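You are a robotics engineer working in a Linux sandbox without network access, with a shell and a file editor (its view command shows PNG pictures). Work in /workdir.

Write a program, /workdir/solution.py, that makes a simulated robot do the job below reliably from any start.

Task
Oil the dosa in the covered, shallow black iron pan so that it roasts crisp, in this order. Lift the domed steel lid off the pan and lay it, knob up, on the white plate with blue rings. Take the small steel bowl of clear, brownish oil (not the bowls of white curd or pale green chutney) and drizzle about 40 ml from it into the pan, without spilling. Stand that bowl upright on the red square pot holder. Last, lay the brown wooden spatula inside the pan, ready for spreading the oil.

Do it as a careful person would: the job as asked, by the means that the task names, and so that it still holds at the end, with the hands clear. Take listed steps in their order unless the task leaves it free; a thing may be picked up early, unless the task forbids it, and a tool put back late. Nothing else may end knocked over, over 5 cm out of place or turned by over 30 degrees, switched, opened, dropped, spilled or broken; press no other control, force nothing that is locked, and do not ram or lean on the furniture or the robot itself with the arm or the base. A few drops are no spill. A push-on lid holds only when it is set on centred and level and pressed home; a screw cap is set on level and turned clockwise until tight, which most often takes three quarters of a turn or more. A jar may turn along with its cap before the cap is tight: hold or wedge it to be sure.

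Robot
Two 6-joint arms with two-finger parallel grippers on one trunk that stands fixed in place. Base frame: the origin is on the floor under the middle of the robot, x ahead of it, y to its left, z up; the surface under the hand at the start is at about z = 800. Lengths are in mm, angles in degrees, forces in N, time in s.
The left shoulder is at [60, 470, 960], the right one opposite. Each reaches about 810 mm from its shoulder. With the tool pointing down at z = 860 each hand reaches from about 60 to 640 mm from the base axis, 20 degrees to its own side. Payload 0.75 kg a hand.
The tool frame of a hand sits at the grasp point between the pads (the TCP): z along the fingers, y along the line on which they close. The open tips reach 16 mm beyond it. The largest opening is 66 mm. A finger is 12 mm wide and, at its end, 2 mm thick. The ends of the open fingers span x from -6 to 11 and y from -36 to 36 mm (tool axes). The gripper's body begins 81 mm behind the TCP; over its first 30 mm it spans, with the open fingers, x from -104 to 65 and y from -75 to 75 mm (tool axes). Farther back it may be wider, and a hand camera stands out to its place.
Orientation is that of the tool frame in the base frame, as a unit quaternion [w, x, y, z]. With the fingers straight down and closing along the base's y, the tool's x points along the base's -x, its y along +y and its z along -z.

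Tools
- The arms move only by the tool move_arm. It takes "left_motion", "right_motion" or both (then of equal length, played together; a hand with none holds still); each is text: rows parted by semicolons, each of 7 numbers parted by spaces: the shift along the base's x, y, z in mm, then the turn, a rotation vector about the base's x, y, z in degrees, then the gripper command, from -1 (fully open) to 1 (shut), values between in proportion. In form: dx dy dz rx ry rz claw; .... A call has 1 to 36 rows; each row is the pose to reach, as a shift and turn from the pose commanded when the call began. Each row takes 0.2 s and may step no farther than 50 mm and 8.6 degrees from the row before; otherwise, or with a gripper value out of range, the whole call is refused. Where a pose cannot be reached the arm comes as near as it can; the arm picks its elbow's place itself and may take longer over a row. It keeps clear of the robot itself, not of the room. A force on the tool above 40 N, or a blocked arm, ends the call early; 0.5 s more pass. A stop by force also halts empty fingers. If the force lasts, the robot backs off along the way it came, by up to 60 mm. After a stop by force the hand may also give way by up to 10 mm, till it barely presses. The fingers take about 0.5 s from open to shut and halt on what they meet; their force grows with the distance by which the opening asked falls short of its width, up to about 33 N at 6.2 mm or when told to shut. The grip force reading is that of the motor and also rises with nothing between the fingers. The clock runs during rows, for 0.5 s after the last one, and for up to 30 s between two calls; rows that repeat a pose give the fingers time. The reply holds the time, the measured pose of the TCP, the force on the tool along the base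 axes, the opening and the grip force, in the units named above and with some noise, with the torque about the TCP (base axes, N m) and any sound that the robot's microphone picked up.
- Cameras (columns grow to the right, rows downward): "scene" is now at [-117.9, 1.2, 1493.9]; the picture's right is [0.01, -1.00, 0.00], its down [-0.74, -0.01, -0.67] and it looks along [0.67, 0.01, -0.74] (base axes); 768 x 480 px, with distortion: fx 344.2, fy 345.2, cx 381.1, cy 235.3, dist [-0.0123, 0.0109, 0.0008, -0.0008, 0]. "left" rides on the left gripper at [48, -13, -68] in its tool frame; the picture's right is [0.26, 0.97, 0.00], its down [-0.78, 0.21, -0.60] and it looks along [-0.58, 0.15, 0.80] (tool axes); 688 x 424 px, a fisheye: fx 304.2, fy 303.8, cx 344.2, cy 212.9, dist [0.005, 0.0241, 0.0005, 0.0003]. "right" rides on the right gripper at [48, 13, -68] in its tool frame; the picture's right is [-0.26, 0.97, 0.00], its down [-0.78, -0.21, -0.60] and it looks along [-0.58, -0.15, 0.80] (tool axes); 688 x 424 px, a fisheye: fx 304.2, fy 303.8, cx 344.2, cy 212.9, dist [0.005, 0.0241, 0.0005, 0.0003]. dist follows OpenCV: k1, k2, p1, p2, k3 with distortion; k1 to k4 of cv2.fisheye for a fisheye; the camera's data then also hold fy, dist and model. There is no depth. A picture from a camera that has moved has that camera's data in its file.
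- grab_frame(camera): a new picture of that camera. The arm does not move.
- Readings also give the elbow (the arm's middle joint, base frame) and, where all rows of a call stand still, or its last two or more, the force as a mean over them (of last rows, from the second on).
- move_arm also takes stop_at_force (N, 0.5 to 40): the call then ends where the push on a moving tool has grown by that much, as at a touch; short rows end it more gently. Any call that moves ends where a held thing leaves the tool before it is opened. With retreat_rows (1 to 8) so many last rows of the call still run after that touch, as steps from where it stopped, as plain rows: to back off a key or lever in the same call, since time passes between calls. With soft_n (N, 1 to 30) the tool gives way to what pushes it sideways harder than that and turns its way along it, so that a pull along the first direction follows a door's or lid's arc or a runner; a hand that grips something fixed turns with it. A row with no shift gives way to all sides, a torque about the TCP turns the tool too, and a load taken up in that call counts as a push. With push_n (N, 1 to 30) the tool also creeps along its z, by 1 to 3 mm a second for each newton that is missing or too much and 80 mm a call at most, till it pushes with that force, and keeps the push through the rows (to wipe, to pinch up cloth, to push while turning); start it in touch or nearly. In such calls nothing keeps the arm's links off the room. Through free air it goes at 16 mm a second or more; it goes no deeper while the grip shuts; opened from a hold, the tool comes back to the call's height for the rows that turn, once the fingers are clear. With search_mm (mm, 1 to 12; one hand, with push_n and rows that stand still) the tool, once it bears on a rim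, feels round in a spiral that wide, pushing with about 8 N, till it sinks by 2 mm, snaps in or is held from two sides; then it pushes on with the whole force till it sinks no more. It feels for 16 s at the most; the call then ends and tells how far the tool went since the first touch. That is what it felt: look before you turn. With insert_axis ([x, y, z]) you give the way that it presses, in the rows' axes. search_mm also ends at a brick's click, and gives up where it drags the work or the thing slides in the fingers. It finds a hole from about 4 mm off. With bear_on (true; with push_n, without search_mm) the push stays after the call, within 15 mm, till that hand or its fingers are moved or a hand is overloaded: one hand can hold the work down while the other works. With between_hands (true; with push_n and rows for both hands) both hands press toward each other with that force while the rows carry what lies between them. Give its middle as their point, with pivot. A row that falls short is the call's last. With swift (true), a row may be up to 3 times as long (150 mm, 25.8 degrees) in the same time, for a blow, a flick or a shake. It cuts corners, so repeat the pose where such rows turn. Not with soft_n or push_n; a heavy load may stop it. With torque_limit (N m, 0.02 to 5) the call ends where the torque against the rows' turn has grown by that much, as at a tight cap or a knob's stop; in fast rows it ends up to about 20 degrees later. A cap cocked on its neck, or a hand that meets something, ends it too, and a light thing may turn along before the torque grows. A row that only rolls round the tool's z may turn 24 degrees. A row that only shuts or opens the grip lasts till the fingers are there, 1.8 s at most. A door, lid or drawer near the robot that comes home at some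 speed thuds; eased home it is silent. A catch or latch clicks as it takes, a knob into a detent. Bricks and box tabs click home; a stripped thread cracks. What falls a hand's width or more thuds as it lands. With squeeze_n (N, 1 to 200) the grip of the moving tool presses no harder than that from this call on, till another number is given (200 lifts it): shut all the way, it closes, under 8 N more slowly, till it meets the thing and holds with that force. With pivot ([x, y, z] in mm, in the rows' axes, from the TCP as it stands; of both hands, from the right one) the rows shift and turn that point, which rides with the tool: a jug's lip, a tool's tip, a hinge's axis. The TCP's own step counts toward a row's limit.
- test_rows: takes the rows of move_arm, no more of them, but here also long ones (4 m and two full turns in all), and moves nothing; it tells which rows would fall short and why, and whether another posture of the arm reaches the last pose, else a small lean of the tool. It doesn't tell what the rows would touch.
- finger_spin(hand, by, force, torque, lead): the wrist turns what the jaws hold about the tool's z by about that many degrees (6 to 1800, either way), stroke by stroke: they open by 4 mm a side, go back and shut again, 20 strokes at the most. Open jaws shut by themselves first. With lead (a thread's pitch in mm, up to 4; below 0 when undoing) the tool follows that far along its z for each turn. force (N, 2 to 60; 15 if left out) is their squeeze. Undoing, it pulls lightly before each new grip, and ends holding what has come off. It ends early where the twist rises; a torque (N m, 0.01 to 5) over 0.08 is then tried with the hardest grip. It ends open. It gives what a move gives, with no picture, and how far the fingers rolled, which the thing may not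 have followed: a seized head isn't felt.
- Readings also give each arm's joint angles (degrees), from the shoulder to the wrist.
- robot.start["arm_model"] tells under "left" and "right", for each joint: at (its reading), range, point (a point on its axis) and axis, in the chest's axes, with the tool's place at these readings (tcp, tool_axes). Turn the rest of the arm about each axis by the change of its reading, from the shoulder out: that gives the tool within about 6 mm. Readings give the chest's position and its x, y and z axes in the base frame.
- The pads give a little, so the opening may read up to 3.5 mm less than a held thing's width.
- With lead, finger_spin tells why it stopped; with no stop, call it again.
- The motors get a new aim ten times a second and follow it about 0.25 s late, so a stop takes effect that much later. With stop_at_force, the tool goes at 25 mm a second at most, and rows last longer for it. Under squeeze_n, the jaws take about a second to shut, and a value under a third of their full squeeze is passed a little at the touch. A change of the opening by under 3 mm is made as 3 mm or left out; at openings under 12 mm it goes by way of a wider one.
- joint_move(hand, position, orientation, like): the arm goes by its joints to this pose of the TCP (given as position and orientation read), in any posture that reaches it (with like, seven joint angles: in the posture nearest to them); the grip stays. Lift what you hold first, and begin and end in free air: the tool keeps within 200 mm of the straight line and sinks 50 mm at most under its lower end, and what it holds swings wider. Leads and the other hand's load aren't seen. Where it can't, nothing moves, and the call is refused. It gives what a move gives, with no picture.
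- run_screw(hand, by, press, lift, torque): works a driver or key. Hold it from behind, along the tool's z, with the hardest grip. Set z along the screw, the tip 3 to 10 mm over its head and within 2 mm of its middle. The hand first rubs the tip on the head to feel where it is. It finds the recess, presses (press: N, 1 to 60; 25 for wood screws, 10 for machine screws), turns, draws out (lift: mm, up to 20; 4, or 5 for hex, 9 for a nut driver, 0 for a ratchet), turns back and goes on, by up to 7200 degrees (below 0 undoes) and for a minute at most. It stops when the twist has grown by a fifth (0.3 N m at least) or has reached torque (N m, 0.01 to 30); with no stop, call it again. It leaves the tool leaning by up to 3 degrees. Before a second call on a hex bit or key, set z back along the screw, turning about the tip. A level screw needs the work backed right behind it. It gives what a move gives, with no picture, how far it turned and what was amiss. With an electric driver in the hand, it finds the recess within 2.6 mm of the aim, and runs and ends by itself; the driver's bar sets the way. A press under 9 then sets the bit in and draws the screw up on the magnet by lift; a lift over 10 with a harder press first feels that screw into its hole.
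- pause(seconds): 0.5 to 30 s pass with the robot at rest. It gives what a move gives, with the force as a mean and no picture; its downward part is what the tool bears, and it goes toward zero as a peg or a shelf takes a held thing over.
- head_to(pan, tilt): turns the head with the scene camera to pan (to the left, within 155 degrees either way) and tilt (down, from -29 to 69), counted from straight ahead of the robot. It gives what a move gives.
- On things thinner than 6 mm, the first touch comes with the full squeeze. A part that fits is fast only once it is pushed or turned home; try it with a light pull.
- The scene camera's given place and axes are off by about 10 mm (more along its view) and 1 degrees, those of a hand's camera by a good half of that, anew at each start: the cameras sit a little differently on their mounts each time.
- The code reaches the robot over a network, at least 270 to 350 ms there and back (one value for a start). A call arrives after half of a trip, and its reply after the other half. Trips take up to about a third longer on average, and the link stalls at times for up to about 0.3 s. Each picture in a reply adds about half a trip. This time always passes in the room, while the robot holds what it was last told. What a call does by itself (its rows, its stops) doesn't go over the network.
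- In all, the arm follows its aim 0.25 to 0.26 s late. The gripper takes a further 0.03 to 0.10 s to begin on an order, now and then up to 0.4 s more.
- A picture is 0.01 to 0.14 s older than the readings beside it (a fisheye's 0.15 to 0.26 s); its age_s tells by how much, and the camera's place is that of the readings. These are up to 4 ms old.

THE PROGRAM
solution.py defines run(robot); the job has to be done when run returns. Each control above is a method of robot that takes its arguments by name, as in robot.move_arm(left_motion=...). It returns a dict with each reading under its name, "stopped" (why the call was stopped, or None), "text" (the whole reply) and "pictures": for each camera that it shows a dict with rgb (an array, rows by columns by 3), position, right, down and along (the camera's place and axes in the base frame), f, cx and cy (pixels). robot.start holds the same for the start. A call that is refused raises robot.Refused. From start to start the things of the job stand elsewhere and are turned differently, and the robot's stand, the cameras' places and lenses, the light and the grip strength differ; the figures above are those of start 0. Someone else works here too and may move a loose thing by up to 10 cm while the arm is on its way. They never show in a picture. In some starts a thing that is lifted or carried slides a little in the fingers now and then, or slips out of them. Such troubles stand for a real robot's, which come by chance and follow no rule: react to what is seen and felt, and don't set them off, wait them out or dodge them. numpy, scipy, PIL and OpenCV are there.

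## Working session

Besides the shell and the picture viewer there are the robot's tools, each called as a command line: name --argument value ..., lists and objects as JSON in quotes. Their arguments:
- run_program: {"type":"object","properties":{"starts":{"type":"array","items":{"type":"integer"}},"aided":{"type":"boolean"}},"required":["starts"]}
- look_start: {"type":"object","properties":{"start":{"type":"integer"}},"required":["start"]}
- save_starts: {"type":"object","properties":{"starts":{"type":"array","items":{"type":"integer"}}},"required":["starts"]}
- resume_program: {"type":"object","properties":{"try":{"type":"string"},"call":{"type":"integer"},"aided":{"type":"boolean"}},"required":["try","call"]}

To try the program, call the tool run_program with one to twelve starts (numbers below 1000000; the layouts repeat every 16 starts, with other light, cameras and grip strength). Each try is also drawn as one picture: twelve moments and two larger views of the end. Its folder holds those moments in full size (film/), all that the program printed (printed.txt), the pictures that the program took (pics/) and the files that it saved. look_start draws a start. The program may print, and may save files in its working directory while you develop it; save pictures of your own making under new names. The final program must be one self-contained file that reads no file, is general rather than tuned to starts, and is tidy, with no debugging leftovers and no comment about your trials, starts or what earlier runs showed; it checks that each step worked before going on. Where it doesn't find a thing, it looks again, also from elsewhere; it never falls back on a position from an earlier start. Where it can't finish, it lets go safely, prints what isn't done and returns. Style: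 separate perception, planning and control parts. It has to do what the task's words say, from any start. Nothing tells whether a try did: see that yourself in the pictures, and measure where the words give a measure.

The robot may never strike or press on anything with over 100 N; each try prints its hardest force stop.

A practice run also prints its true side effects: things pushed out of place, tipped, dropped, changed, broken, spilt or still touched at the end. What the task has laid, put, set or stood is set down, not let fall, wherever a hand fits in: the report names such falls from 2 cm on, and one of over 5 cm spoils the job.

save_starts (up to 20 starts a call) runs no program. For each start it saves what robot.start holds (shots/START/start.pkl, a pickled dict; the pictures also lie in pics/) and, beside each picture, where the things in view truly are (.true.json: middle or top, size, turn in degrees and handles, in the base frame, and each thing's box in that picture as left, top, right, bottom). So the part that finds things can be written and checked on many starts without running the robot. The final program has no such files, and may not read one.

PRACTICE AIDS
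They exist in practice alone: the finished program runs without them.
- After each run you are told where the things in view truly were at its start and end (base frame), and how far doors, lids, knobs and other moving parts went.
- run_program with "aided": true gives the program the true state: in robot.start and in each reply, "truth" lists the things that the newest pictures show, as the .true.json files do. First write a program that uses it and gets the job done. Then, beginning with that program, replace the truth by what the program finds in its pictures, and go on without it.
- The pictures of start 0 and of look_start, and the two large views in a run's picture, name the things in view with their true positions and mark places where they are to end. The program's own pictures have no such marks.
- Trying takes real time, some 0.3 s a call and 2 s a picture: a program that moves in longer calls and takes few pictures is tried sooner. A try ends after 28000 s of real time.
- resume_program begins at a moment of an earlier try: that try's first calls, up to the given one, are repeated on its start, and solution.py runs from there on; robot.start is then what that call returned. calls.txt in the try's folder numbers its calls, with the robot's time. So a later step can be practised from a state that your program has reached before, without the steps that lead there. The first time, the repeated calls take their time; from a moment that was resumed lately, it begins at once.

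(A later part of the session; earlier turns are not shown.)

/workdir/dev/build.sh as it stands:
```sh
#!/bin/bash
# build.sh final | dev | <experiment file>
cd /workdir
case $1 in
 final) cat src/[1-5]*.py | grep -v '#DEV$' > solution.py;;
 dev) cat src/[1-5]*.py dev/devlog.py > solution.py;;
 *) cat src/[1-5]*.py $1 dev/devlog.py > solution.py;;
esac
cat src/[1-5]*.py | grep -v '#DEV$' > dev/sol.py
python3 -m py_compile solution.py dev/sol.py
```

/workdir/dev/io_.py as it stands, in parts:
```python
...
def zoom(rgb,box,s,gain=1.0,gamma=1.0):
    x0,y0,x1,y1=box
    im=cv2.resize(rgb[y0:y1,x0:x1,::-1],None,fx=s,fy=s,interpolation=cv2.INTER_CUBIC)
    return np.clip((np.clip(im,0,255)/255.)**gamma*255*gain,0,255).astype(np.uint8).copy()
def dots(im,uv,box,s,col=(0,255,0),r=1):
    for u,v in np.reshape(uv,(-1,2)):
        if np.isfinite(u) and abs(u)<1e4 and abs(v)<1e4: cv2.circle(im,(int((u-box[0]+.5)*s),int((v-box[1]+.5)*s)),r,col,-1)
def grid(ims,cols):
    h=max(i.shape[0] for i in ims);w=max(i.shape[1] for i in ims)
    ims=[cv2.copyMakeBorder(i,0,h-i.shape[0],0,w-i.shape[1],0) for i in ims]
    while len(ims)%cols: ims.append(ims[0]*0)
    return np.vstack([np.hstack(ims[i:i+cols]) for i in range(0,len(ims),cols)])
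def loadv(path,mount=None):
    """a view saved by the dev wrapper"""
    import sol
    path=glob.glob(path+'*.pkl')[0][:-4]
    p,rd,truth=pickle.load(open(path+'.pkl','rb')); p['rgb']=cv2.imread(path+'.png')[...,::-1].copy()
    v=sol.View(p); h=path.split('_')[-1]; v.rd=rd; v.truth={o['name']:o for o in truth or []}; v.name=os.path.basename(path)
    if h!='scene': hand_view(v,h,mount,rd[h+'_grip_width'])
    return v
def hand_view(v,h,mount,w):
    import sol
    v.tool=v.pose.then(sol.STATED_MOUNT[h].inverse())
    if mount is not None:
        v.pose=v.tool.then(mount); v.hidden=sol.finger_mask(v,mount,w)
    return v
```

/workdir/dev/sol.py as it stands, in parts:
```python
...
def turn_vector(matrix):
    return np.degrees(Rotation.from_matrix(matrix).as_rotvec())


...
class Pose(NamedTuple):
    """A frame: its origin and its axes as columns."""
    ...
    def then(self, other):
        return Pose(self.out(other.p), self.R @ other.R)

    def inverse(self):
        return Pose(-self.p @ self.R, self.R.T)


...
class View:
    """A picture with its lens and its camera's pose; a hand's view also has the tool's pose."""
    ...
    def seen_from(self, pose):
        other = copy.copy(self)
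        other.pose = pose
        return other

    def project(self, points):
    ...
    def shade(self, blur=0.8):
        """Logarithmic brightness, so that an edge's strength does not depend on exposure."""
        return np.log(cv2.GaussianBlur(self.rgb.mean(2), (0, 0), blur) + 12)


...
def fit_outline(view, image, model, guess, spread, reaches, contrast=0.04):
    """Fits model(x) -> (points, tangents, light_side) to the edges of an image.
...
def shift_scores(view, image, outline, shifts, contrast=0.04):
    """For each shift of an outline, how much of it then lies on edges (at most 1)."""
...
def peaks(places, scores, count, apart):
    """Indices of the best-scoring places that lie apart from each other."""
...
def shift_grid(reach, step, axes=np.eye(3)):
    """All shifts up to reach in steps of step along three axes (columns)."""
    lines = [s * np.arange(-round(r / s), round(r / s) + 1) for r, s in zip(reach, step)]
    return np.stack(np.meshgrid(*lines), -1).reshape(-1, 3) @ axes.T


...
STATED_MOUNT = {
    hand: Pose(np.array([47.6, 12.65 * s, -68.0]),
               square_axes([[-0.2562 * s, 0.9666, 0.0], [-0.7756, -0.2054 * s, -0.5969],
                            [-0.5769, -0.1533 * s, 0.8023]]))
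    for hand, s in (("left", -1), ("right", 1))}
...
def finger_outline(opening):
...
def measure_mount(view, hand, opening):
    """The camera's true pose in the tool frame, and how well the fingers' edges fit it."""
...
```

```bash
cd /workdir; cat src/2a_fit.py; cat src/3a_arm.py
```

```text
# --------------------------------------------------------------------------------------
# Perception: fitting outlines to edges
# --------------------------------------------------------------------------------------
def outline_pixels(view, points, tangents, light_side):
    """Pixels of an outline and its unit normals in the picture, pointing to the light side."""
    pixels = view.project(points)
    along = unit(view.project(points + 0.2 * tangents) - pixels)
    normals = np.stack([-along[..., 1], along[..., 0]], -1)
    side = np.sum((view.project(points + 0.2 * light_side) - pixels) * normals, -1)
    return pixels, normals * np.where(side < 0, -1, 1)[..., None]


def nearest_edges(view, image, pixels, normals, reach):
    """The steepest rise of the image within reach along each normal, and its steepness."""
    steps = np.arange(-reach - 1, reach + 1.01, 0.5)
    probes = pixels[:, None] + normals[:, None] * steps[None, :, None]
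    profile = view.sample(image, probes)
    slope = (profile[:, 2:] - profile[:, :-2]) * view.shows(probes[:, 1:-1])
    steps = steps[1:-1]
    best = np.argmax((slope * (1 - 0.4 * (steps / (reach + 1)) ** 2))[:, 1:-1], 1) + 1
    rows = np.arange(len(best))
    before, peak, after = (slope[rows, best + k] for k in (-1, 0, 1))
    fine = np.clip(0.5 * (before - after) / np.minimum(before - 2 * peak + after, -1e-6), -1, 1)
    return pixels + normals * (steps[best] + 0.5 * fine)[:, None], peak


def fit_outline(view, image, model, guess, spread, reaches, contrast=0.04):
    """Fits model(x) -> (points, tangents, light_side) to the edges of an image.

    spread is how far each parameter is expected to lie from zero. Returns the parameters
    and the share of the visible outline that lies on an edge."""
    x = np.array(guess, float)
    support = 0.0
    for reach in reaches:
        pixels, normals = outline_pixels(view, *model(x))
        edges, steepness = nearest_edges(view, image, pixels, normals, reach)
        visible = view.shows(pixels)
        weight = np.clip(steepness / contrast - 0.3, 0, 1) * visible

        def misfit(y):
            return np.sum((view.project(model(y)[0]) - edges) * normals, 1)

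        for _ in range(3):
            w = weight / np.sqrt(1 + (misfit(x) / max(0.5, reach / 3)) ** 2)
            x = least_squares(lambda y: np.r_[w * misfit(y), y / spread], x, method="lm",
                              x_scale=spread, max_nfev=40).x
        support = np.sum(weight * (np.abs(misfit(x)) < 1.2)) / max(visible.sum(), 0.4 * len(edges))
    return x, float(support)


def shift_scores(view, image, outline, shifts, contrast=0.04):
    """For each shift of an outline, how much of it then lies on edges (at most 1)."""
    points, tangents, light_side = outline
    normals = outline_pixels(view, points, tangents, light_side)[1]
    slope_v, slope_u = np.gradient(image)
    scores = []
    for chunk in np.array_split(shifts, 1 + len(shifts) // 4000):
        pixels = view.project(points[None] + chunk[:, None])
        rise = (view.sample(slope_u, pixels, 0) * normals[:, 0]
                + view.sample(slope_v, pixels, 0) * normals[:, 1])
        visible = view.shows(pixels)
        scores.append(np.sum(np.tanh(rise / contrast) * visible, 1)
                      / np.maximum(visible.sum(1), 0.7 * len(points)))
    return np.concatenate(scores)


def peaks(places, scores, count, apart):
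    """Indices of the best-scoring places that lie apart from each other."""
    scores, found = np.array(scores, float), []
    while len(found) < count and np.isfinite(scores.max()):
        found.append(int(np.argmax(scores)))
        scores[np.linalg.norm(places - places[found[-1]], axis=1) < apart] = -np.inf
    return found


def shift_grid(reach, step, axes=np.eye(3)):
    """All shifts up to reach in steps of step along three axes (columns)."""
    lines = [s * np.arange(-round(r / s), round(r / s) + 1) for r, s in zip(reach, step)]
    return np.stack(np.meshgrid(*lines), -1).reshape(-1, 3) @ axes.T


class Disc(NamedTuple):
    """A circle in space, with the share of its outline that was found in the picture."""
    centre: np.ndarray
    axis: np.ndarray
    support: float


def ring_outline(centre, radius, axis, light_inside, count=72):
    points, outward = ring(centre, radius, axis, count)
    return points, np.cross(axis, outward), -outward if light_inside else outward


def fit_disc(view, centre, radius, reach, axis=UP, light_inside=True, tilt=4.0, contrast=0.04):
    """Finds a circle of known radius within reach (across the line of sight, along it)."""
    sight = unit(centre - view.pose.p)
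    across = unit(np.cross(sight, axis + [0.01, 0.0, 0.0]))
    frame = np.stack([across, np.cross(sight, across), sight], 1)
    distance = np.linalg.norm(centre - view.pose.p)
    step = max(2.2 * distance / view.focal[0], reach[0] / 24)
    shifts = shift_grid([reach[0], reach[0], reach[1]], [step, step, step * distance / radius], frame)
    coarse, fine = view.shade(1.3), view.shade()

    def model(x, count=120):
        return ring_outline(centre + x[:3], radius, turn([x[3], x[4], 0]) @ axis, light_inside, count)

    guesses = []
    for lean in (-tilt, 0, tilt):
        spin = across[:2] * lean
        scores = shift_scores(view, coarse, model(np.r_[0, 0, 0, spin], 48), shifts, contrast)
        guesses += [(scores[i], np.r_[shifts[i], spin]) for i in peaks(shifts, scores, 3, 3 * step)]
    guesses.sort(key=lambda guess: -guess[0])
    spread = np.array([reach[0], reach[0], reach[1], tilt, tilt], float)
    x, support = max((fit_outline(view, fine, model, guess, spread, (5, 3.5, 2.5, 1.5), contrast)
                      for _, guess in guesses[:5]), key=lambda fit: fit[1])
    return Disc(centre + x[:3], turn([x[3], x[4], 0]) @ axis, support)


# --------------------------------------------------------------------------------------
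# Perception: where a hand's camera sits, told by the fingers' edges in its picture
# --------------------------------------------------------------------------------------
FULL_OPENING = 66.0
STATED_MOUNT = {
    hand: Pose(np.array([47.6, 12.65 * s, -68.0]),
               square_axes([[-0.2562 * s, 0.9666, 0.0], [-0.7756, -0.2054 * s, -0.5969],
                            [-0.5769, -0.1533 * s, 0.8023]]))
    for hand, s in (("left", -1), ("right", 1))}
# Straight edges of one finger in tool axes, y counted outward from its gripping face.
FINGER_EDGES = (((5.0, 0, 16), (-5.0, 0, 16), 8),
                ((-5.0, 0, 16), (-26.8, 6.1, -45), 20),
                ((5.0, 1.9, 16), (10.6, 14.15, -12), 16))
FINGER_HULL = ((6, -1, 17), (-6, -1, 17), (6, 3, 17), (-28, 5, -45), (-40, 8, -75), (12, 16, -12),
               (22, 0, -35), (22, 32, -35), (-28, 40, -45), (22, 40, -60), (10, 5, -75))


def on_finger(point, side, opening):
    return np.asarray(point, float) * [1, side, 1] + [0, side * opening / 2, 0]


def finger_outline(opening):
    points, tangents, light_side = [], [], []
    for side in (1, -1):
        for start, end, count in FINGER_EDGES:
            a, b = on_finger(start, side, opening), on_finger(end, side, opening)
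            edge = a + np.linspace(0.12, 0.9, count)[:, None] * (b - a)
            points.append(edge)
            tangents.append(np.tile(unit(b - a), (count, 1)))
            light_side.append(unit(edge - on_finger((0, 4, -10), side, opening)))
    return np.vstack(points), np.vstack(tangents), np.vstack(light_side)


def finger_mask(view, mount, opening):
    """The pixels that a hand's own fingers and the lens's dark corners cover."""
    mask = np.zeros(view.hidden.shape, np.uint8)
    share = np.linspace(0, 1, 8)[:, None, None, None]
    for side in (1, -1):
        corners = on_finger(FINGER_HULL, side, opening)
        points = (corners[None, :, None] * share + corners[None, None] * (1 - share)).reshape(-1, 3)
        pixels = view.seen_from(mount).project(points)
        cv2.fillConvexPoly(mask, cv2.convexHull(pixels.astype(np.int32)), 1)
    v, u = np.indices(mask.shape)
    return (mask > 0) | (np.hypot(u - view.middle[0], v - view.middle[1]) > 335)


def measure_mount(view, hand, opening):
    """The camera's true pose in the tool frame, and how well the fingers' edges fit it."""
    stated = STATED_MOUNT[hand]
    local = view.seen_from(stated)
    points, tangents, light_side = outline = finger_outline(opening)
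    shifts = shift_grid([14] * 3, [1.0] * 3)
    shift = shifts[np.argmax(shift_scores(local, view.shade(2.0), outline, shifts, 0.05))]

    def model(x):
        R = turn(x[3:])
        return (points - stated.p + x[:3]) @ R.T + stated.p, tangents @ R.T, light_side @ R.T

    x, support = fit_outline(local, view.shade(), model, np.r_[shift, 0, 0, 0],
                             np.array([8, 8, 8, 0.8, 0.8, 0.8]), (6, 3, 2, 1.5))
    return Pose(stated.p - x[:3], turn(x[3:]).T @ stated.R), support


# --------------------------------------------------------------------------------------
# Planning: the arm and its paths
# --------------------------------------------------------------------------------------
MAX_ROWS = 36
# Paces: mean mm and degrees for each row.
BRISK, STEADY, GENTLE, CREEP = (28.0, 5.0), (14.0, 3.0), (6.0, 1.5), (2.5, 0.6)


class Arm:
    """The three joints that carry the wrist: waist, shoulder and elbow."""

    def __init__(self, start, name):
        model = start["arm_model"][name]
        shoulder, elbow, wrist = (np.array(model["point"][i], float) for i in (1, 3, 5))
        self.shoulder = shoulder + start["chest position"]
        self.upper = np.linalg.norm(elbow - shoulder)
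        self.fore = np.linalg.norm(wrist - elbow)
        self.hand = np.linalg.norm(model["tcp"] - wrist)

    def to_wrist(self, pose):
        return pose.out([0, 0, -self.hand]) - self.shoulder

    def spare(self, pose):
        """How much farther the wrist could stretch."""
        return self.upper + self.fore - np.linalg.norm(self.to_wrist(pose))

    def bearing(self, point):
        return heading_of(point - self.shoulder)

    def angles(self, pose):
        """Heading, the upper arm's dip and the elbow's bend."""
        wrist = self.to_wrist(pose)
        a, b = self.upper, self.fore
        d = min(np.linalg.norm(wrist), a + b - 1e-3)
        dip = -np.arcsin(wrist[2] / np.linalg.norm(wrist)) - np.arccos((a*a + d*d - b*b) / (2*a*d))
        bend = np.arccos((d*d - a*a - b*b) / (2*a*b))
        return np.r_[heading_of(wrist), np.degrees([dip, bend])]

    def lead(self, pose, slack):
        """How far each joint's aim must lie ahead of it: friction and, at the shoulder, sag."""
        reach = np.linalg.norm(self.to_wrist(pose)[:2])
        play = np.array([0.15, np.interp(reach, [250, 600], [0.65, 1.1]), 0.25])
        return play * slack - [0, np.interp(reach, [250, 600], [0.0, 0.7]), 0]

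    def nudged(self, pose, by):
        """The pose after the three joints have turned a little."""
        heading, dip, _ = self.angles(pose)
        axis = toward(heading + 90)
        elbow = self.shoulder + turn(axis * dip) @ toward(heading) * self.upper
        pose = pose.turned(axis * by[2], elbow).turned(axis * by[1], self.shoulder)
        return pose.turned(UP * by[0], self.shoulder)

    def least_lean(self, point, heading, least, spare=20.0):
        """The smallest lean of the tool with which a point is reached with some stretch to spare."""
        for lean in np.arange(least, 66.0):
            if self.spare(Pose(point, tool_axes(heading, lean))) >= spare:
                break
        return float(lean)


def straight_path(start, goal, pace, pivot=(0, 0, 0)):
    """Poses that carry a point of the tool along a straight line, easing in and out."""
    a, b = start.out(pivot), goal.out(pivot)
    spin = turn_vector(goal.R @ start.R.T)
    count = int(max(np.linalg.norm(b - a) / pace[0], np.linalg.norm(spin) / pace[1])) + 1
    path = []
    for t in np.arange(1, count + 1) / count:
        share = t - 0.6 * np.sin(2 * np.pi * t) / (2 * np.pi)
        R = turn(spin * share) @ start.R
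        path.append(Pose(a + share * (b - a) - R @ np.asarray(pivot, float), R))
    return path
```

```bash
cd /workdir; cat src/4_control.py; cat dev/devlog.py; cat dev/io_.py; cat dev/mont.py; cat dev/e6.py
```

```text
# --------------------------------------------------------------------------------------
# Control
# --------------------------------------------------------------------------------------
class Trouble(Exception):
    """A step that could not be done."""


class Hand:
    """One arm with its gripper and camera, steered in closed loop on its readings."""

    def __init__(self, body, name):
        self.body, self.name = body, name
        self.arm = Arm(body.robot.start, name)
        self.mount = STATED_MOUNT[name]
        self.claw = -1.0
        self.slack = np.zeros(3)  # where waist, shoulder and elbow stand in their play, -1 to 1

    def reading(self, what):
        return self.body.readings[f"{self.name}_{what}"]

    @property
    def pose(self):
        w, x, y, z = self.reading("orientation")
        return Pose(np.array(self.reading("position"), float),
                    Rotation.from_quat([x, y, z, w]).as_matrix())

    @property
    def opening(self):
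        return self.reading("grip_width")

    def look(self):
        view = View(self.body.robot.grab_frame(camera=self.name)["pictures"][self.name])
        view.tool = view.pose.then(STATED_MOUNT[self.name].inverse())
        view.pose = view.tool.then(self.mount)
        view.hidden = finger_mask(view, self.mount, self.opening)
        return view

    def _rows(self, path):
        """Rows for a path, led by the play of every joint that changes its direction."""
        start = self.pose
        angles, slack = self.arm.angles(start), self.slack
        lead = self.arm.lead(start, slack)
        rows, last = [], np.zeros(6)
        for pose in path:
            ahead = self.arm.angles(pose)
            slack = np.clip(slack + (ahead - angles) / 0.1, -1, 1)
            angles = ahead
            led = self.arm.nudged(pose, self.arm.lead(pose, slack) - lead)
            row = np.r_[led.p - start.p, turn_vector(led.R @ start.R.T)]
            parts = int(max(np.linalg.norm(row[:3] - last[:3]) / 48,
                            np.linalg.norm(row[3:] - last[3:]) / 8.3)) + 1
            rows += [last + (row - last) * k / parts for k in range(1, parts + 1)]
            last = row
        return rows, slack

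    def _play(self, rows, **options):
        """Runs rows in as many calls as they need; tells why they were stopped, if they were."""
        done = np.zeros(6)
        for first in range(0, len(rows), MAX_ROWS):
            chunk = rows[first:first + MAX_ROWS]
            text = ";".join(" ".join(f"{v:.2f}" for v in (
                *(row[:3] - done[:3]), *turn_vector(turn(row[3:]) @ turn(done[3:]).T), self.claw))
                for row in chunk)
            reply = self.body.call("move_arm", **{f"{self.name}_motion": text}, **options)
            if reply.get("stopped"):
                return reply["stopped"]
            done = chunk[-1]
        return None

    def follow(self, path, rest=1, **options):
        rows, self.slack = self._rows(path)
        return self._play(rows + [rows[-1]] * rest, **options)

    def move(self, goal, pace=BRISK, pivot=(0, 0, 0), rest=1, **options):
        return self.follow(straight_path(self.pose, goal, pace, pivot), rest, **options)

    def reach(self, goal, pace=BRISK, pivot=(0, 0, 0), within=2.5, tries=4):
        """Moves to a pose and corrects till the readings agree with it."""
        for _ in range(tries):
            stopped = self.move(goal, pace, pivot)
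            if stopped or (np.linalg.norm(self.pose.p - goal.p) < within and
                           np.linalg.norm(turn_vector(self.pose.R @ goal.R.T)) < 0.5 * within):
                break
        return stopped

    def set_opening(self, width, rows=3, **options):
        self.claw = float(np.clip(1 - 2 * width / FULL_OPENING, -1, 1))
        return self._play([np.zeros(6)] * rows, **options)


class Body:
    """The robot: two hands, the head's camera and the newest readings."""

    def __init__(self, robot):
        self.robot = robot
        self.readings = dict(robot.start)
        self.left, self.right = Hand(self, "left"), Hand(self, "right")

    def call(self, tool, **arguments):
        reply = getattr(self.robot, tool)(**arguments)
        self.readings.update(reply)
        return reply

    def look(self):
        return View(self.robot.grab_frame(camera="scene")["pictures"]["scene"])



# ---- development wrapper: logs every call ----
import pickle as _pk, traceback as _tb, time as _time
np.set_printoptions(precision=1, suppress=True, linewidth=200)
_LOG = open('log.txt', 'w')
def log(*a):
    _LOG.write(' '.join(str(round(x, 2)) if isinstance(x, (float, np.floating)) else str(x) for x in a) + '\n'); _LOG.flush()
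class _Spy:
    def __init__(s, robot):
        s._r = robot; s.start = robot.start; s.Refused = robot.Refused; s.n = 0; s.truth = {}; s.last = robot.start
        s._truth(robot.start)
    def _truth(s, r):
        for o in r.get('truth') or []: s.truth[o['name']] = o
    def __getattr__(s, name):
        def f(**k):
            s.n += 1
            r = getattr(s._r, name)(**k); s._truth(r)
            if name == 'grab_frame':
                cam = k['camera']; p = dict(r['pictures'][cam])
                cv2.imwrite(f'v{s.n:03d}_{cam}.png', np.asarray(p.pop('rgb'))[..., ::-1])
                _pk.dump((p, {a: b for a, b in s.last.items() if a not in ('pictures', 'truth', 'text')}, r.get('truth')), open(f'v{s.n:03d}_{cam}.pkl', 'wb'))
                log(f'  #{s.n} pic {cam}')
            else:
                if 'time' in r: s.last = r
                hs = [h for h in ('left', 'right') if h + '_motion' in k] or ['right']
                for h in hs:
                    if h + '_position' not in r: log(f'  #{s.n}', name, r.get('text')); continue
                    w, x, y, z = r[h + '_orientation']; R = Rotation.from_quat([x, y, z, w]).as_matrix()
                    extra = [l for l in r['text'].split('\n') if not l.startswith(('time', 'left', 'right', 'chest', 'head'))]
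                    log(f'  #{s.n}', name[:4], h[0], len(k.get(h + '_motion', '').split(';')), 't', r['time'], r[h + '_position'], 'hd %.1f lean %.1f yz %.1f' % (heading_of(R[:, 1]) - 90, angle_between(R[:, 2], -UP), np.degrees(np.arcsin(R[2, 1]))),
                        'F', r[h + '_ft_force'], 'w', r[h + '_grip_width'], r[h + '_grasp_force'], 'q', [round(v) for i, v in enumerate(r[h + '_joint angles']) if i != 2], r['stopped'] or '', *extra)
            return r
        return f
_real_run = run
def run(robot):
    try: _real_run(_Spy(robot))
    except Exception:
        log(_tb.format_exc()); raise
import sys,json,pickle,glob,os; sys.path.insert(0,'/workdir/dev')
import numpy as np,cv2
np.set_printoptions(precision=1,suppress=True,linewidth=200)
def loadp(path):
    p=json.load(open(path+'.json')); p['rgb']=cv2.imread(path+'.png')[...,::-1].copy(); return p
def zoom(rgb,box,s,gain=1.0,gamma=1.0):
    x0,y0,x1,y1=box
    im=cv2.resize(rgb[y0:y1,x0:x1,::-1],None,fx=s,fy=s,interpolation=cv2.INTER_CUBIC)
    return np.clip((np.clip(im,0,255)/255.)**gamma*255*gain,0,255).astype(np.uint8).copy()
def dots(im,uv,box,s,col=(0,255,0),r=1):
    for u,v in np.reshape(uv,(-1,2)):
        if np.isfinite(u) and abs(u)<1e4 and abs(v)<1e4: cv2.circle(im,(int((u-box[0]+.5)*s),int((v-box[1]+.5)*s)),r,col,-1)
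def grid(ims,cols):
    h=max(i.shape[0] for i in ims);w=max(i.shape[1] for i in ims)
    ims=[cv2.copyMakeBorder(i,0,h-i.shape[0],0,w-i.shape[1],0) for i in ims]
    while len(ims)%cols: ims.append(ims[0]*0)
    return np.vstack([np.hstack(ims[i:i+cols]) for i in range(0,len(ims),cols)])
def loadv(path,mount=None):
    """a view saved by the dev wrapper"""
    import sol
    path=glob.glob(path+'*.pkl')[0][:-4]
    p,rd,truth=pickle.load(open(path+'.pkl','rb')); p['rgb']=cv2.imread(path+'.png')[...,::-1].copy()
    v=sol.View(p); h=path.split('_')[-1]; v.rd=rd; v.truth={o['name']:o for o in truth or []}; v.name=os.path.basename(path)
    if h!='scene': hand_view(v,h,mount,rd[h+'_grip_width'])
    return v
def hand_view(v,h,mount,w):
    import sol
    v.tool=v.pose.then(sol.STATED_MOUNT[h].inverse())
    if mount is not None:
        v.pose=v.tool.then(mount); v.hidden=sol.finger_mask(v,mount,w)
    return v
import sys,cv2,numpy as np,glob,os
# mont.py out cols scale dir names...
out,cols,sc,d=sys.argv[1],int(sys.argv[2]),float(sys.argv[3]),sys.argv[4]
ims=[]
for n in sys.argv[5:]:
    for f in sorted(glob.glob(os.path.join(d,n+'*.png'))):
        im=cv2.imread(f)
        im=cv2.resize(im,(int(688*sc),int(424*sc)),interpolation=cv2.INTER_AREA if sc<1 else cv2.INTER_CUBIC)
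        cv2.putText(im,os.path.basename(f)[:-4],(3,14),0,0.5,(0,255,255),1)
        ims.append(im)
while len(ims)%cols: ims.append(ims[0]*0)
cv2.imwrite(out,np.vstack([np.hstack(ims[i:i+cols]) for i in range(0,len(ims),cols)]))
def run(robot):
    B=Body(robot); L,R=B.left,B.right
    T=robot.truth
    B.call('head_to',pan=0,tilt=47)
    for H,s in ((L,1),(R,-1)):
        H.move(Pose(np.array([300,330*s,1130.]),tool_axes(-25*s,10)))
        H.move(Pose(np.array([400,400*s,1220.]),tool_axes(-12*s,72)))
        v=H.look(); v.hidden[:]=False; H.mount,sup=measure_mount(v,H.name,H.opening); log('mount',H.name,H.mount.p-STATED_MOUNT[H.name].p,sup)
    B.look()
    pan=at_height(T['steel pan lid']['centre'],826); bowl=at_height(pan+[288,-166,0],861)
    sp=T['wooden spatula']; c=np.array(sp['centre']); hd=sp['yaw']%180
    R.move(Pose(np.array([330,-330,1080.]),tool_axes(30,15)))
    R.move(Pose(bowl+[-90,-50,150],tool_axes(35,25))); R.look()
    R.move(Pose(bowl+[-70,-25,65],tool_axes(45,45))); R.look()
    R.move(Pose(np.array([400,-330,1000.]),tool_axes(45,20)))
    R.move(Pose(at_height(c,950)-20*toward(hd),tool_axes(hd,5))); R.look()
    R.move(Pose(at_height(c,870)-18*toward(hd),tool_axes(hd,22))); R.look()
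    hd=L.arm.bearing(pan); lean=L.arm.least_lean(at_height(pan,900),hd,15)
    L.move(Pose(np.array([330,280,1080.]),tool_axes(-35,15)))
    L.move(Pose(at_height(pan,990)-35*toward(hd),tool_axes(hd,lean))); L.look()
    L.move(Pose(at_height(pan,920)-8*toward(hd),tool_axes(hd,lean))); L.look()
```

```bash
cd /workdir; cat runs/008_start16/log.txt; grep -h mount runs/008*/log.txt; ls runs/008_start16; python3 dev/mont.py dev/a.png 3 0.75 runs/008_start16 v0
```

```text
  #1 head r 1 t 1.2 [328.9, -132.8, 1056.1] hd 0.0 lean 0.7 yz -0.6 F [-2.6, -3.0, -2.4] w 65.9 0.0 q [52, 15, 71, 0, 95, 51] 
  #2 move l 9 t 3.9 [300.8, 330.7, 1131.6] hd -24.8 lean 9.3 yz -0.7 F [9.2, -7.3, 9.0] w 65.9 0.0 q [30, -20, 97, 0, 94, 5] 
  #3 move l 14 t 7.5 [401.3, 400.2, 1219.1] hd -12.4 lean 72.1 yz 0.1 F [8.1, -3.2, 8.2] w 65.9 0.0 q [10, -38, 119, 4, 27, -4] 
  #4 pic left
mount left [-14.3   7.1  15.2] 0.98
  #5 move r 9 t 10.9 [303.0, -328.6, 1132.0] hd 25.1 lean 9.6 yz 0.7 F [10.4, 8.4, 6.6] w 65.9 0.1 q [30, -20, 97, 0, 93, 5] 
  #6 move r 14 t 14.5 [399.2, -402.4, 1219.0] hd 12.2 lean 71.5 yz 0.1 F [8.1, 0.4, 8.9] w 65.9 0.1 q [10, -38, 119, 5, 28, -5] 
  #7 pic right
mount right [-11.1  -5.5  12.8] 0.88
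  #8 pic scene
  #9 move r 13 t 19.2 [327.1, -329.6, 1079.9] hd 30.2 lean 15.7 yz 0.0 F [-8.8, -5.9, -9.2] w 65.9 0.1 q [27, -21, 109, 1, 76, -3] 
  #10 move r 15 t 22.6 [626.8, -178.0, 1012.1] hd 34.2 lean 23.8 yz -0.1 F [-16.1, -7.2, -4.3] w 65.9 0.2 q [26, 53, 17, 3, 86, -8] 
  #11 pic right
  #12 move r 6 t 25.1 [666.4, -141.8, 927.0] hd 45.6 lean 44.8 yz 0.3 F [5.0, 3.0, 6.0] w 65.9 0.1 q [24, 47, 52, 24, 40, -34] 
  #13 pic right
  #14 move r 13 t 29.0 [402.4, -328.6, 1001.7] hd 44.9 lean 20.8 yz -0.1 F [15.7, 6.6, 1.1] w 65.9 0.1 q [17, -8, 113, 11, 57, -32] 
  #15 move r 6 t 31.1 [291.9, -315.4, 954.3] hd 59.3 lean 5.0 yz -0.2 F [12.6, 6.1, -1.9] w 65.9 0.1 q [32, -14, 126, 2, 64, -28] 
  #16 pic right
  #17 move r 5 t 33.4 [290.9, -312.8, 869.8] hd 59.0 lean 21.8 yz 0.4 F [1.3, 2.2, 8.2] w 65.9 0.0 q [26, -11, 146, 25, 30, -54] 
  #18 pic right
  #19 move l 14 t 37.5 [329.4, 278.5, 1077.9] hd -35.1 lean 14.8 yz 0.4 F [-7.6, 7.3, -8.5] w 65.9 0.1 q [36, -15, 104, 0, 76, 1] 
  #20 move l 10 t 40.3 [425.7, 76.2, 987.9] hd -47.0 lean 14.4 yz -0.3 F [-13.9, 15.8, -6.4] w 65.9 0.0 q [47, 27, 67, 0, 72, 0] 
  #21 pic left
  #22 move l 4 t 42.4 [443.2, 56.4, 921.0] hd -47.4 lean 15.0 yz -0.2 F [-11.2, 11.2, 0.4] w 65.9 0.0 q [47, 34, 67, 0, 64, 0] 
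  #23 pic left
mount left [-14.3   7.1  15.2] 0.98
mount right [-11.1  -5.5  12.8] 0.88
mount left [ 0.8  2.4 -1.2] 1.0
mount right [-2.4  1.3 -4.5] 0.97
mount left [-5.3  3.7 -5.6] 1.0
mount right [-12.5  -8.   10.2] 0.94
mount left [-0.1  3.2 -7.1] 1.0
mount right [-3.5 -0.3 -2.5] 0.97
mount left [-5.5 -5.1  3.7] 1.0
mount right [ 5.2  2.1 -9.6] 0.93
mount left [-9.1 -0.6 12.7] 1.0
mount right [-7.5  1.8  3.1] 0.9
mount left [-10.5  -0.1  -1.7] 1.0
mount right [-0.7  2.4  8.2] 0.68
mount left [-6.2 -1.7 -7.1] 1.0
mount right [ 4.8 -8.  -2.5] 0.98
calls.txt
film
film.png
log.txt
pics
printed.txt
solution.py
v004_left.pkl
v004_left.png
v007_right.pkl
v007_right.png
v008_scene.pkl
v008_scene.png
v011_right.pkl
v011_right.png
v013_right.pkl
v013_right.png
v016_right.pkl
v016_right.png
v018_right.pkl
v018_right.png
v021_left.pkl
v021_left.png
v023_left.pkl
v023_left.png
```

View /workdir/dev/a.png

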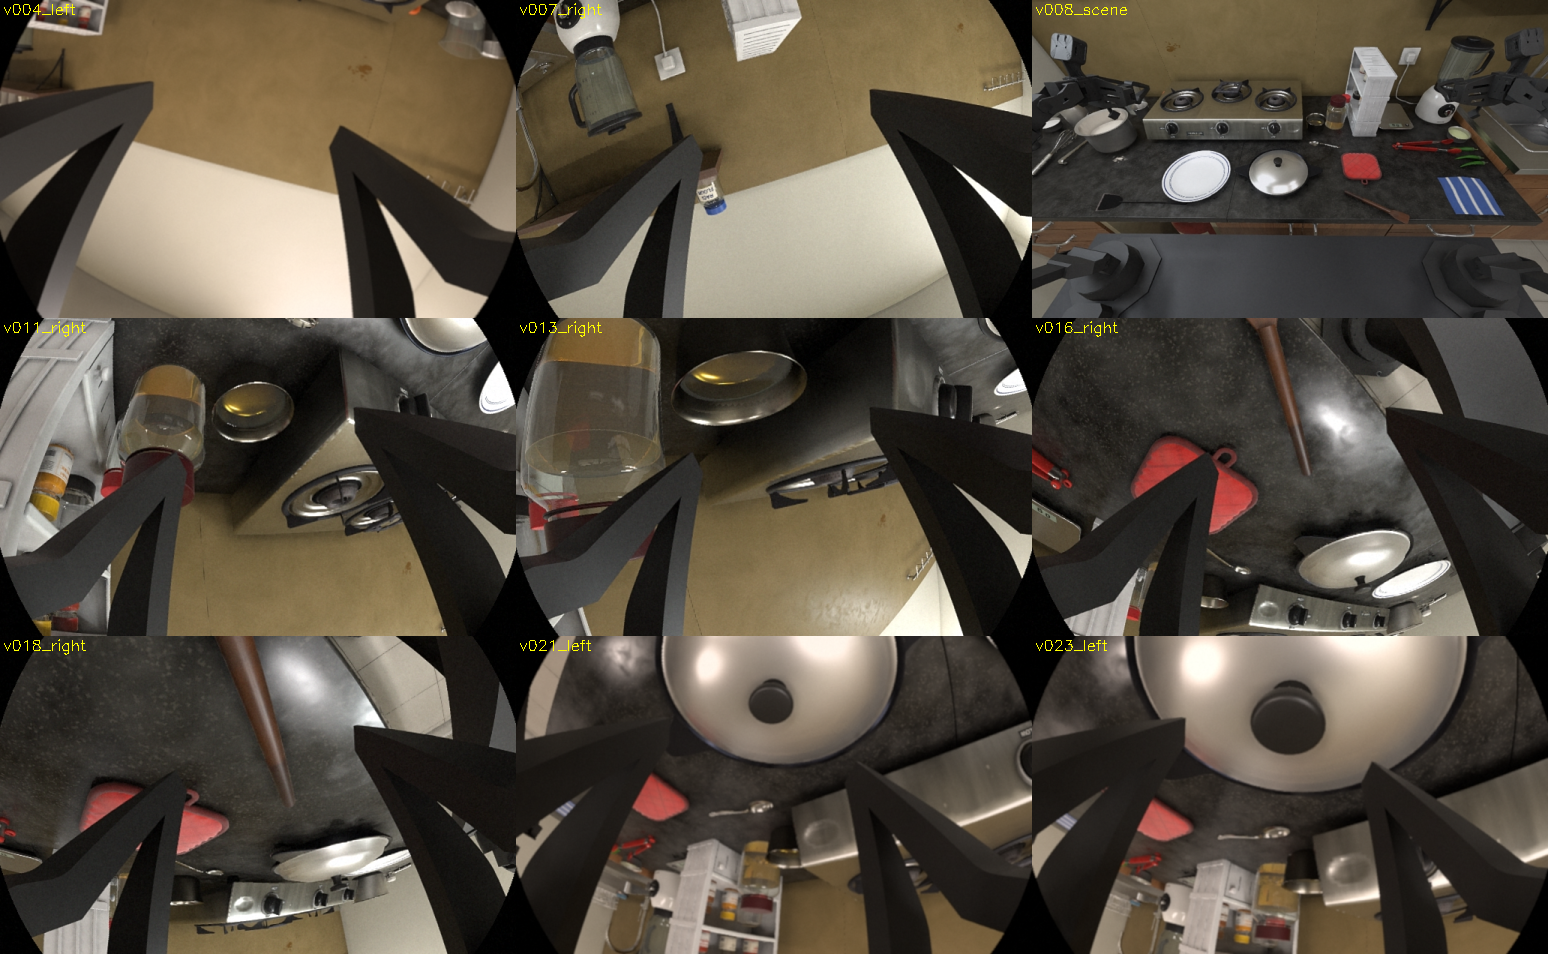

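```bash
cd /workdir; dev/build.sh final; cat > dev/t9.py <<'E'
from io_ import *
import sol
from sol import *
ims=[]
for d in sorted(glob.glob('/workdir/runs/008_*')):
    for pre,h in (('v004','left'),('v007','right')):
        v=loadv(d+'/'+pre)
        w,x,y,z=v.rd[h+'_orientation']; T=Pose(np.array(v.rd[h+'_position']),Rotation.from_quat([x,y,z,w]).as_matrix())
        m=T.inverse().then(v.pose)
        mm,sup=measure_mount(v,h,66)
        st=STATED_MOUNT[h]
        print(d[-7:],h,'given-stated',m.p-st.p,turn_vector(m.R@st.R.T),'f',v.focal,v.middle,np.round(v.dist*100,1),'meas in cam axes',(mm.p-st.p)@st.R,turn_vector(st.R.T@mm.R),round(sup,2))
        im=zoom(v.rgb,(0,0,688,424),1,gamma=0.6)
        dots(im,v.seen_from(mm).project(finger_outline(66)[0]),(0,0),1)
        ims.append(im)
cv2.imwrite('/workdir/dev/a.png',cv2.resize(grid([ims[i] for i in (0,1,5,9,10,13)],3),None,fx=.8,fy=.8))
E
cd dev; python3 t9.py
```

```text
start16 left given-stated [-0.4  0.2 -0.2] [ 0.1  0.1 -0.1] f [304.2 303.8] [344.2 212.9] [0.5 2.4 0.  0.  0. ] meas in cam axes [ 3.2  3.5 21.4] [-0.6  0.5  0.2] 0.98
start16 right given-stated [-0.  -0.4 -0.5] [ 0.1 -0.1 -0.1] f [304.2 303.8] [344.2 212.9] [0.5 2.4 0.  0.  0. ] meas in cam axes [-2.4  2.1 17.3] [-0.1  0.   0.7] 0.89
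start17 left given-stated [-0.3 -0.1 -0.1] [ 0.  -0.1 -0.1] f [304.2 303.8] [344.2 212.9] [0.5 2.4 0.  0.  0. ] meas in cam axes [ 2.5  0.6 -1.1] [-0.1  0.2 -0.3] 1.0
start17 right given-stated [-0.3 -0.2  1.1] [ 0.1 -0.  -0. ] f [304.2 303.8] [344.2 212.9] [0.5 2.4 0.  0.  0. ] meas in cam axes [ 1.8  4.3 -2.5] [-0.   0.3 -0.1] 0.97
start18 left given-stated [-0.  -0.   0.4] [ 0.1  0.1 -0. ] f [304.2 303.8] [344.2 212.9] [0.5 2.4 0.  0.  0. ] meas in cam axes [ 2.2  8.2 -1. ] [-0.1  0.9  0.4] 1.0
start18 right given-stated [-0.1 -1.   0.4] [ 0.1 -0.1  0.1] f [304.2 303.8] [344.2 212.9] [0.5 2.4 0.  0.  0. ] meas in cam axes [-4.5  5.3 16.5] [-0.4  0.1 -0.3] 0.94
start21 left given-stated [-0.2  0.1  0.2] [-0.   0.1 -0.1] f [304.2 303.8] [344.2 212.9] [0.5 2.4 0.  0.  0. ] meas in cam axes [ 3.   5.  -5.2] [ 0.2 -0.  -0.4] 1.0
start21 right given-stated [-0.1 -0.7 -0.5] [-0.   0.1 -0.1] f [304.2 303.8] [344.2 212.9] [0.5 2.4 0.  0.  0. ] meas in cam axes [0.6 4.3 0. ] [ 0.1  0.  -0.4] 0.97
start23 left given-stated [-0.1 -0.3  0.1] [0.1 0.  0.1] f [304.2 303.8] [344.2 212.9] [0.5 2.4 0.  0.  0. ] meas in cam axes [-6.3  1.   5.3] [ 0.3 -0.2  0.4] 1.0
start23 right given-stated [-1.1 -0.1  0.7] [-0.   0.1  0.1] f [304.2 303.8] [344.2 212.9] [0.5 2.4 0.  0.  0. ] meas in cam axes [  0.7   1.3 -11.2] [ 0.3  0.1 -0.3] 0.94
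start24 left given-stated [-0.4  0.   0.2] [0. 0. 0.] f [304.2 303.8] [344.2 212.9] [0.5 2.4 0.  0.  0. ] meas in cam axes [-3.  -0.6 15.4] [ 0.7 -0.1  0.5] 1.0
start24 right given-stated [ 0.1 -0.5 -0.6] [0.1 0.  0. ] f [304.2 303.8] [344.2 212.9] [0.5 2.4 0.  0.  0. ] meas in cam axes [3.7 3.6 6.6] [-0.2  0.2 -0.2] 0.9
start26 left given-stated [-0.3 -0.1  0.1] [-0.1  0.1  0.1] f [304.2 303.8] [344.2 212.9] [0.5 2.4 0.  0.  0. ] meas in cam axes [-2.8  9.2  4.5] [ 0.2  0.3 -0.1] 1.0
start26 right given-stated [-0.1  0.3 -0.7] [-0.1  0.1 -0. ] f [304.2 303.8] [344.2 212.9] [0.5 2.4 0.  0.  0. ] meas in cam axes [ 2.4 -4.8  6.4] [-0.1  1.4 -0.1] 0.7
start30 left given-stated [-0.4  0.2 -0. ] [ 0.1 -0.   0.1] f [304.2 303.8] [344.2 212.9] [0.5 2.4 0.  0.  0. ] meas in cam axes [-3.2  8.7 -2.3] [-0.1  0.2 -0.2] 1.0
start30 right given-stated [-0.5  0.6  0.5] [-0.1  0.1  0. ] f [304.2 303.8] [344.2 212.9] [0.5 2.4 0.  0.  0. ] meas in cam axes [-9.  -0.6 -3.5] [-0.  -0.2 -0.5] 0.98
```

View /workdir/dev/a.png

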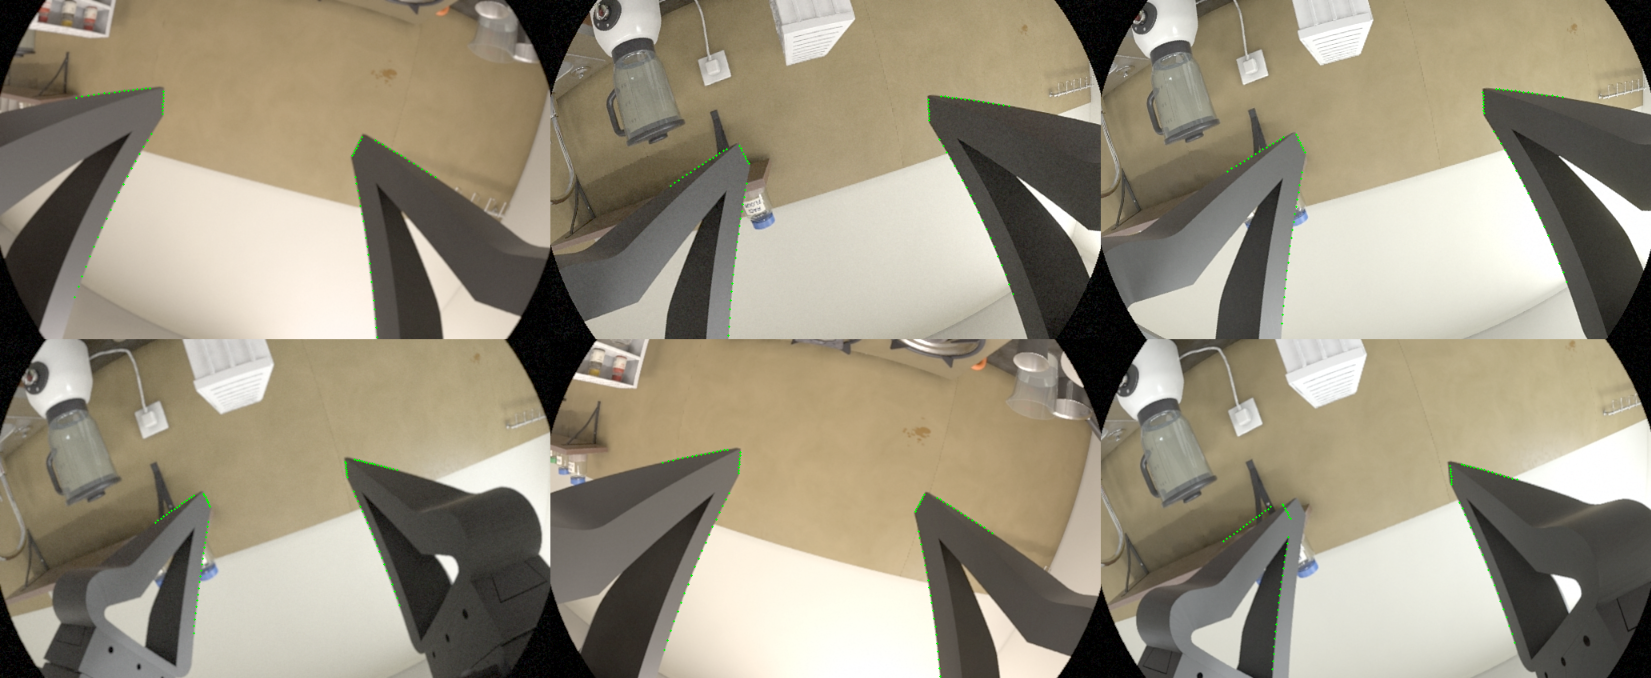

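```bash
cd /workdir; python3 - <<'E'
s=open('src/2a_fit.py').read()
s=s.replace("""    shifts = shift_grid([14] * 3, [1.0] * 3)
    shift = shifts[np.argmax(shift_scores(local, view.shade(2.0), outline, shifts, 0.05))]
""","""    shifts = shift_grid([16, 16, 32], [0.8, 0.8, 2.0], stated.R)
    scores = shift_scores(local, view.shade(2.0), outline, shifts, 0.05)
""")
s=s.replace("""    x, support = fit_outline(local, view.shade(), model, np.r_[shift, 0, 0, 0],
                             np.array([8, 8, 8, 0.8, 0.8, 0.8]), (6, 3, 2, 1.5))
""","""    spread = np.array([9, 9, 9, 0.8, 0.8, 0.8])
    x, support = max((fit_outline(local, view.shade(), model, np.r_[shifts[i], 0, 0, 0], spread,
                                  (6, 3, 2, 1.5)) for i in peaks(shifts, scores, 4, 3.0)),
                     key=lambda fit: fit[1])
""")
open('src/2a_fit.py','w').write(s)
E
dev/build.sh final; ls shots/0 shots/0/pics; cat > dev/t9.py <<'E'
from io_ import *
import sol,time
from sol import *
res=[]
for d in sorted(glob.glob('/workdir/runs/008_*')):
    for pre,h in (('v004','left'),('v007','right')):
        v=loadv(d+'/'+pre); t=time.time()
        mm,sup=measure_mount(v,h,66); st=STATED_MOUNT[h]
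        res.append(np.r_[mm.p-st.p,turn_vector(st.R.T@mm.R),sup,h=='left']); print(d[-7:],h,res[-1][:6],round(sup,2),round(time.time()-t,1))
for i in range(16):
    S=pickle.load(open(f'/workdir/shots/{i}/start.pkl','rb'))
    for h in ('left','right'):
        v=hand_view(View(S['pictures'][h]),h,None,66)
        mm,sup=measure_mount(v,h,66); st=STATED_MOUNT[h]
        res.append(np.r_[mm.p-st.p,turn_vector(st.R.T@mm.R),sup,h=='left']); print(i,h,res[-1][:6],round(sup,2))
res=np.array(res); ok=res[:,6]>0.75
print(ok.sum(),res[ok].mean(0),res[ok].std(0),np.median(res[ok],0))
E
cd dev; python3 t9.py
```

```text
shots/0:
pics
start.pkl

shots/0/pics:
000_left.json
000_left.png
000_left.true.json
000_right.json
000_right.png
000_right.true.json
000_scene.json
000_scene.png
000_scene.true.json
start16 left [-14.3   7.1  15.1  -0.6   0.4   0.2] 0.98 0.9
start16 right [-11.   -5.5  12.7  -0.2   0.    0.7] 0.89 0.7
start17 left [ 0.8  2.4 -1.2 -0.1  0.2 -0.3] 1.0 0.7
start17 right [-2.4  1.3 -4.6  0.   0.3 -0.1] 0.97 0.8
start18 left [-5.2  3.7 -5.7 -0.1  0.9  0.4] 1.0 0.7
start18 right [-12.5  -8.   10.1  -0.4   0.1  -0.3] 0.94 0.7
start21 left [-0.1  3.2 -7.1  0.2 -0.  -0.4] 1.0 0.8
start21 right [-3.5 -0.3 -2.6  0.1  0.  -0.4] 0.97 0.7
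start23 left [-5.5 -5.1  3.6  0.3 -0.2  0.4] 1.0 0.6
start23 right [ 5.3  2.1 -9.7  0.3  0.1 -0.3] 0.94 0.7
start24 left [-9.1 -0.6 12.7  0.7 -0.1  0.5] 1.0 0.7
start24 right [-7.5  1.8  3.1 -0.2  0.2 -0.2] 0.9 0.7
start26 left [-10.5  -0.2  -1.8   0.2   0.3  -0.1] 1.0 0.7
start26 right [ 4.5  1.7 -1.8 -0.1  0.8  0.4] 0.81 0.7
start30 left [-6.2 -1.7 -7.1 -0.1  0.2 -0.2] 1.0 0.9
start30 right [ 4.8 -8.  -2.5 -0.  -0.2 -0.5] 0.98 0.8
0 left [-3.  -2.9  5.4 -0.2  0.2  0.2] 0.86
0 right [-7.6 -3.9  3.9  0.  -0.2  0.1] 0.94
1 left [-3.2 -0.5  6.6 -0.3  0.8  0.3] 0.89
1 right [-4.5  3.9  1.3 -0.1  0.3 -0.2] 0.79
2 left [-7.9  1.6  0.7 -1.   0.7  0.5] 0.82
2 right [-9.   3.   8.3 -0.2 -1.4  0.6] 0.74
3 left [-2.9  2.8  1.6 -0.1  0.3 -0.3] 0.91
3 right [ 3.9 -2.6 -5.1  0.4  0.4 -0.2] 0.97
4 left [-3.9 -1.2  6.5  0.1 -0.  -0.2] 0.96
4 right [ -1.5   1.  -10.8   0.2   0.1  -0.1] 0.6
5 left [ 2.1  2.4 -2.2 -0.   0.1  0. ] 0.8
5 right [-6.4  2.9 -1.5  0.2 -0.1 -0.3] 0.62
6 left [ 1.6 -2.1  0.7 -0.1 -0.6  1.2] 0.85
6 right [-1.   1.1 -1.6  0.5  0.  -0.4] 0.79
7 left [-1.6 -2.8 -2.6 -0.2 -0.2 -0.4] 0.9
7 right [-10.5  -4.4   5.3  -0.3  -0.1   0.4] 0.89
8 left [-8.4  5.7  9.3 -0.  -0.3  0.4] 0.87
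8 right [-5.5  1.3 -1.9 -0.  -0.3 -0.3] 0.86
9 left [ 1.8 -1.7  2.5 -0.5  0.6  0.1] 0.88
9 right [-5.1  5.4  1.  -0.1  0.   0.5] 0.74
10 left [-4.   4.3 -9.1 -0.1  0.6 -0. ] 0.91
10 right [-7.6  1.6  4.3 -0.1  0.5  0. ] 0.93
11 left [ 0.4 -1.4  0.8  0.1  0.5 -0.1] 0.85
11 right [-11.6   0.2   7.8   0.1  -0.3   0.3] 0.75
12 left [ 1.5 -1.7 -6.1 -0.1  0.6  0.1] 0.84
12 right [-5.3  2.9 -1.2 -0.6  0.  -0.4] 0.69
13 left [ 4.2  6.1  4.7  0.3 -0.7  1.7] 0.81
13 right [-2.4  6.5 -5.9 -0.2  0.4  0.2] 0.7
14 left [-7.   1.  11.9  0.4  0.   0. ] 0.85
14 right [-3.6  2.4  2.7  0.3  0.3  0. ] 0.69
15 left [-1.2 -3.3  3.8 -0.3  0.3 -0.2] 0.8
15 right [-10.3  -0.5   5.1   0.1  -0.1   0.3] 0.81
40 [-3.7 -0.1  1.5 -0.   0.2  0.1  0.9  0.6] [5.1 3.5 6.1 0.3 0.4 0.4 0.1 0.5] [-3.7 -0.2  1.1 -0.1  0.2 -0.   0.9  1. ]
```

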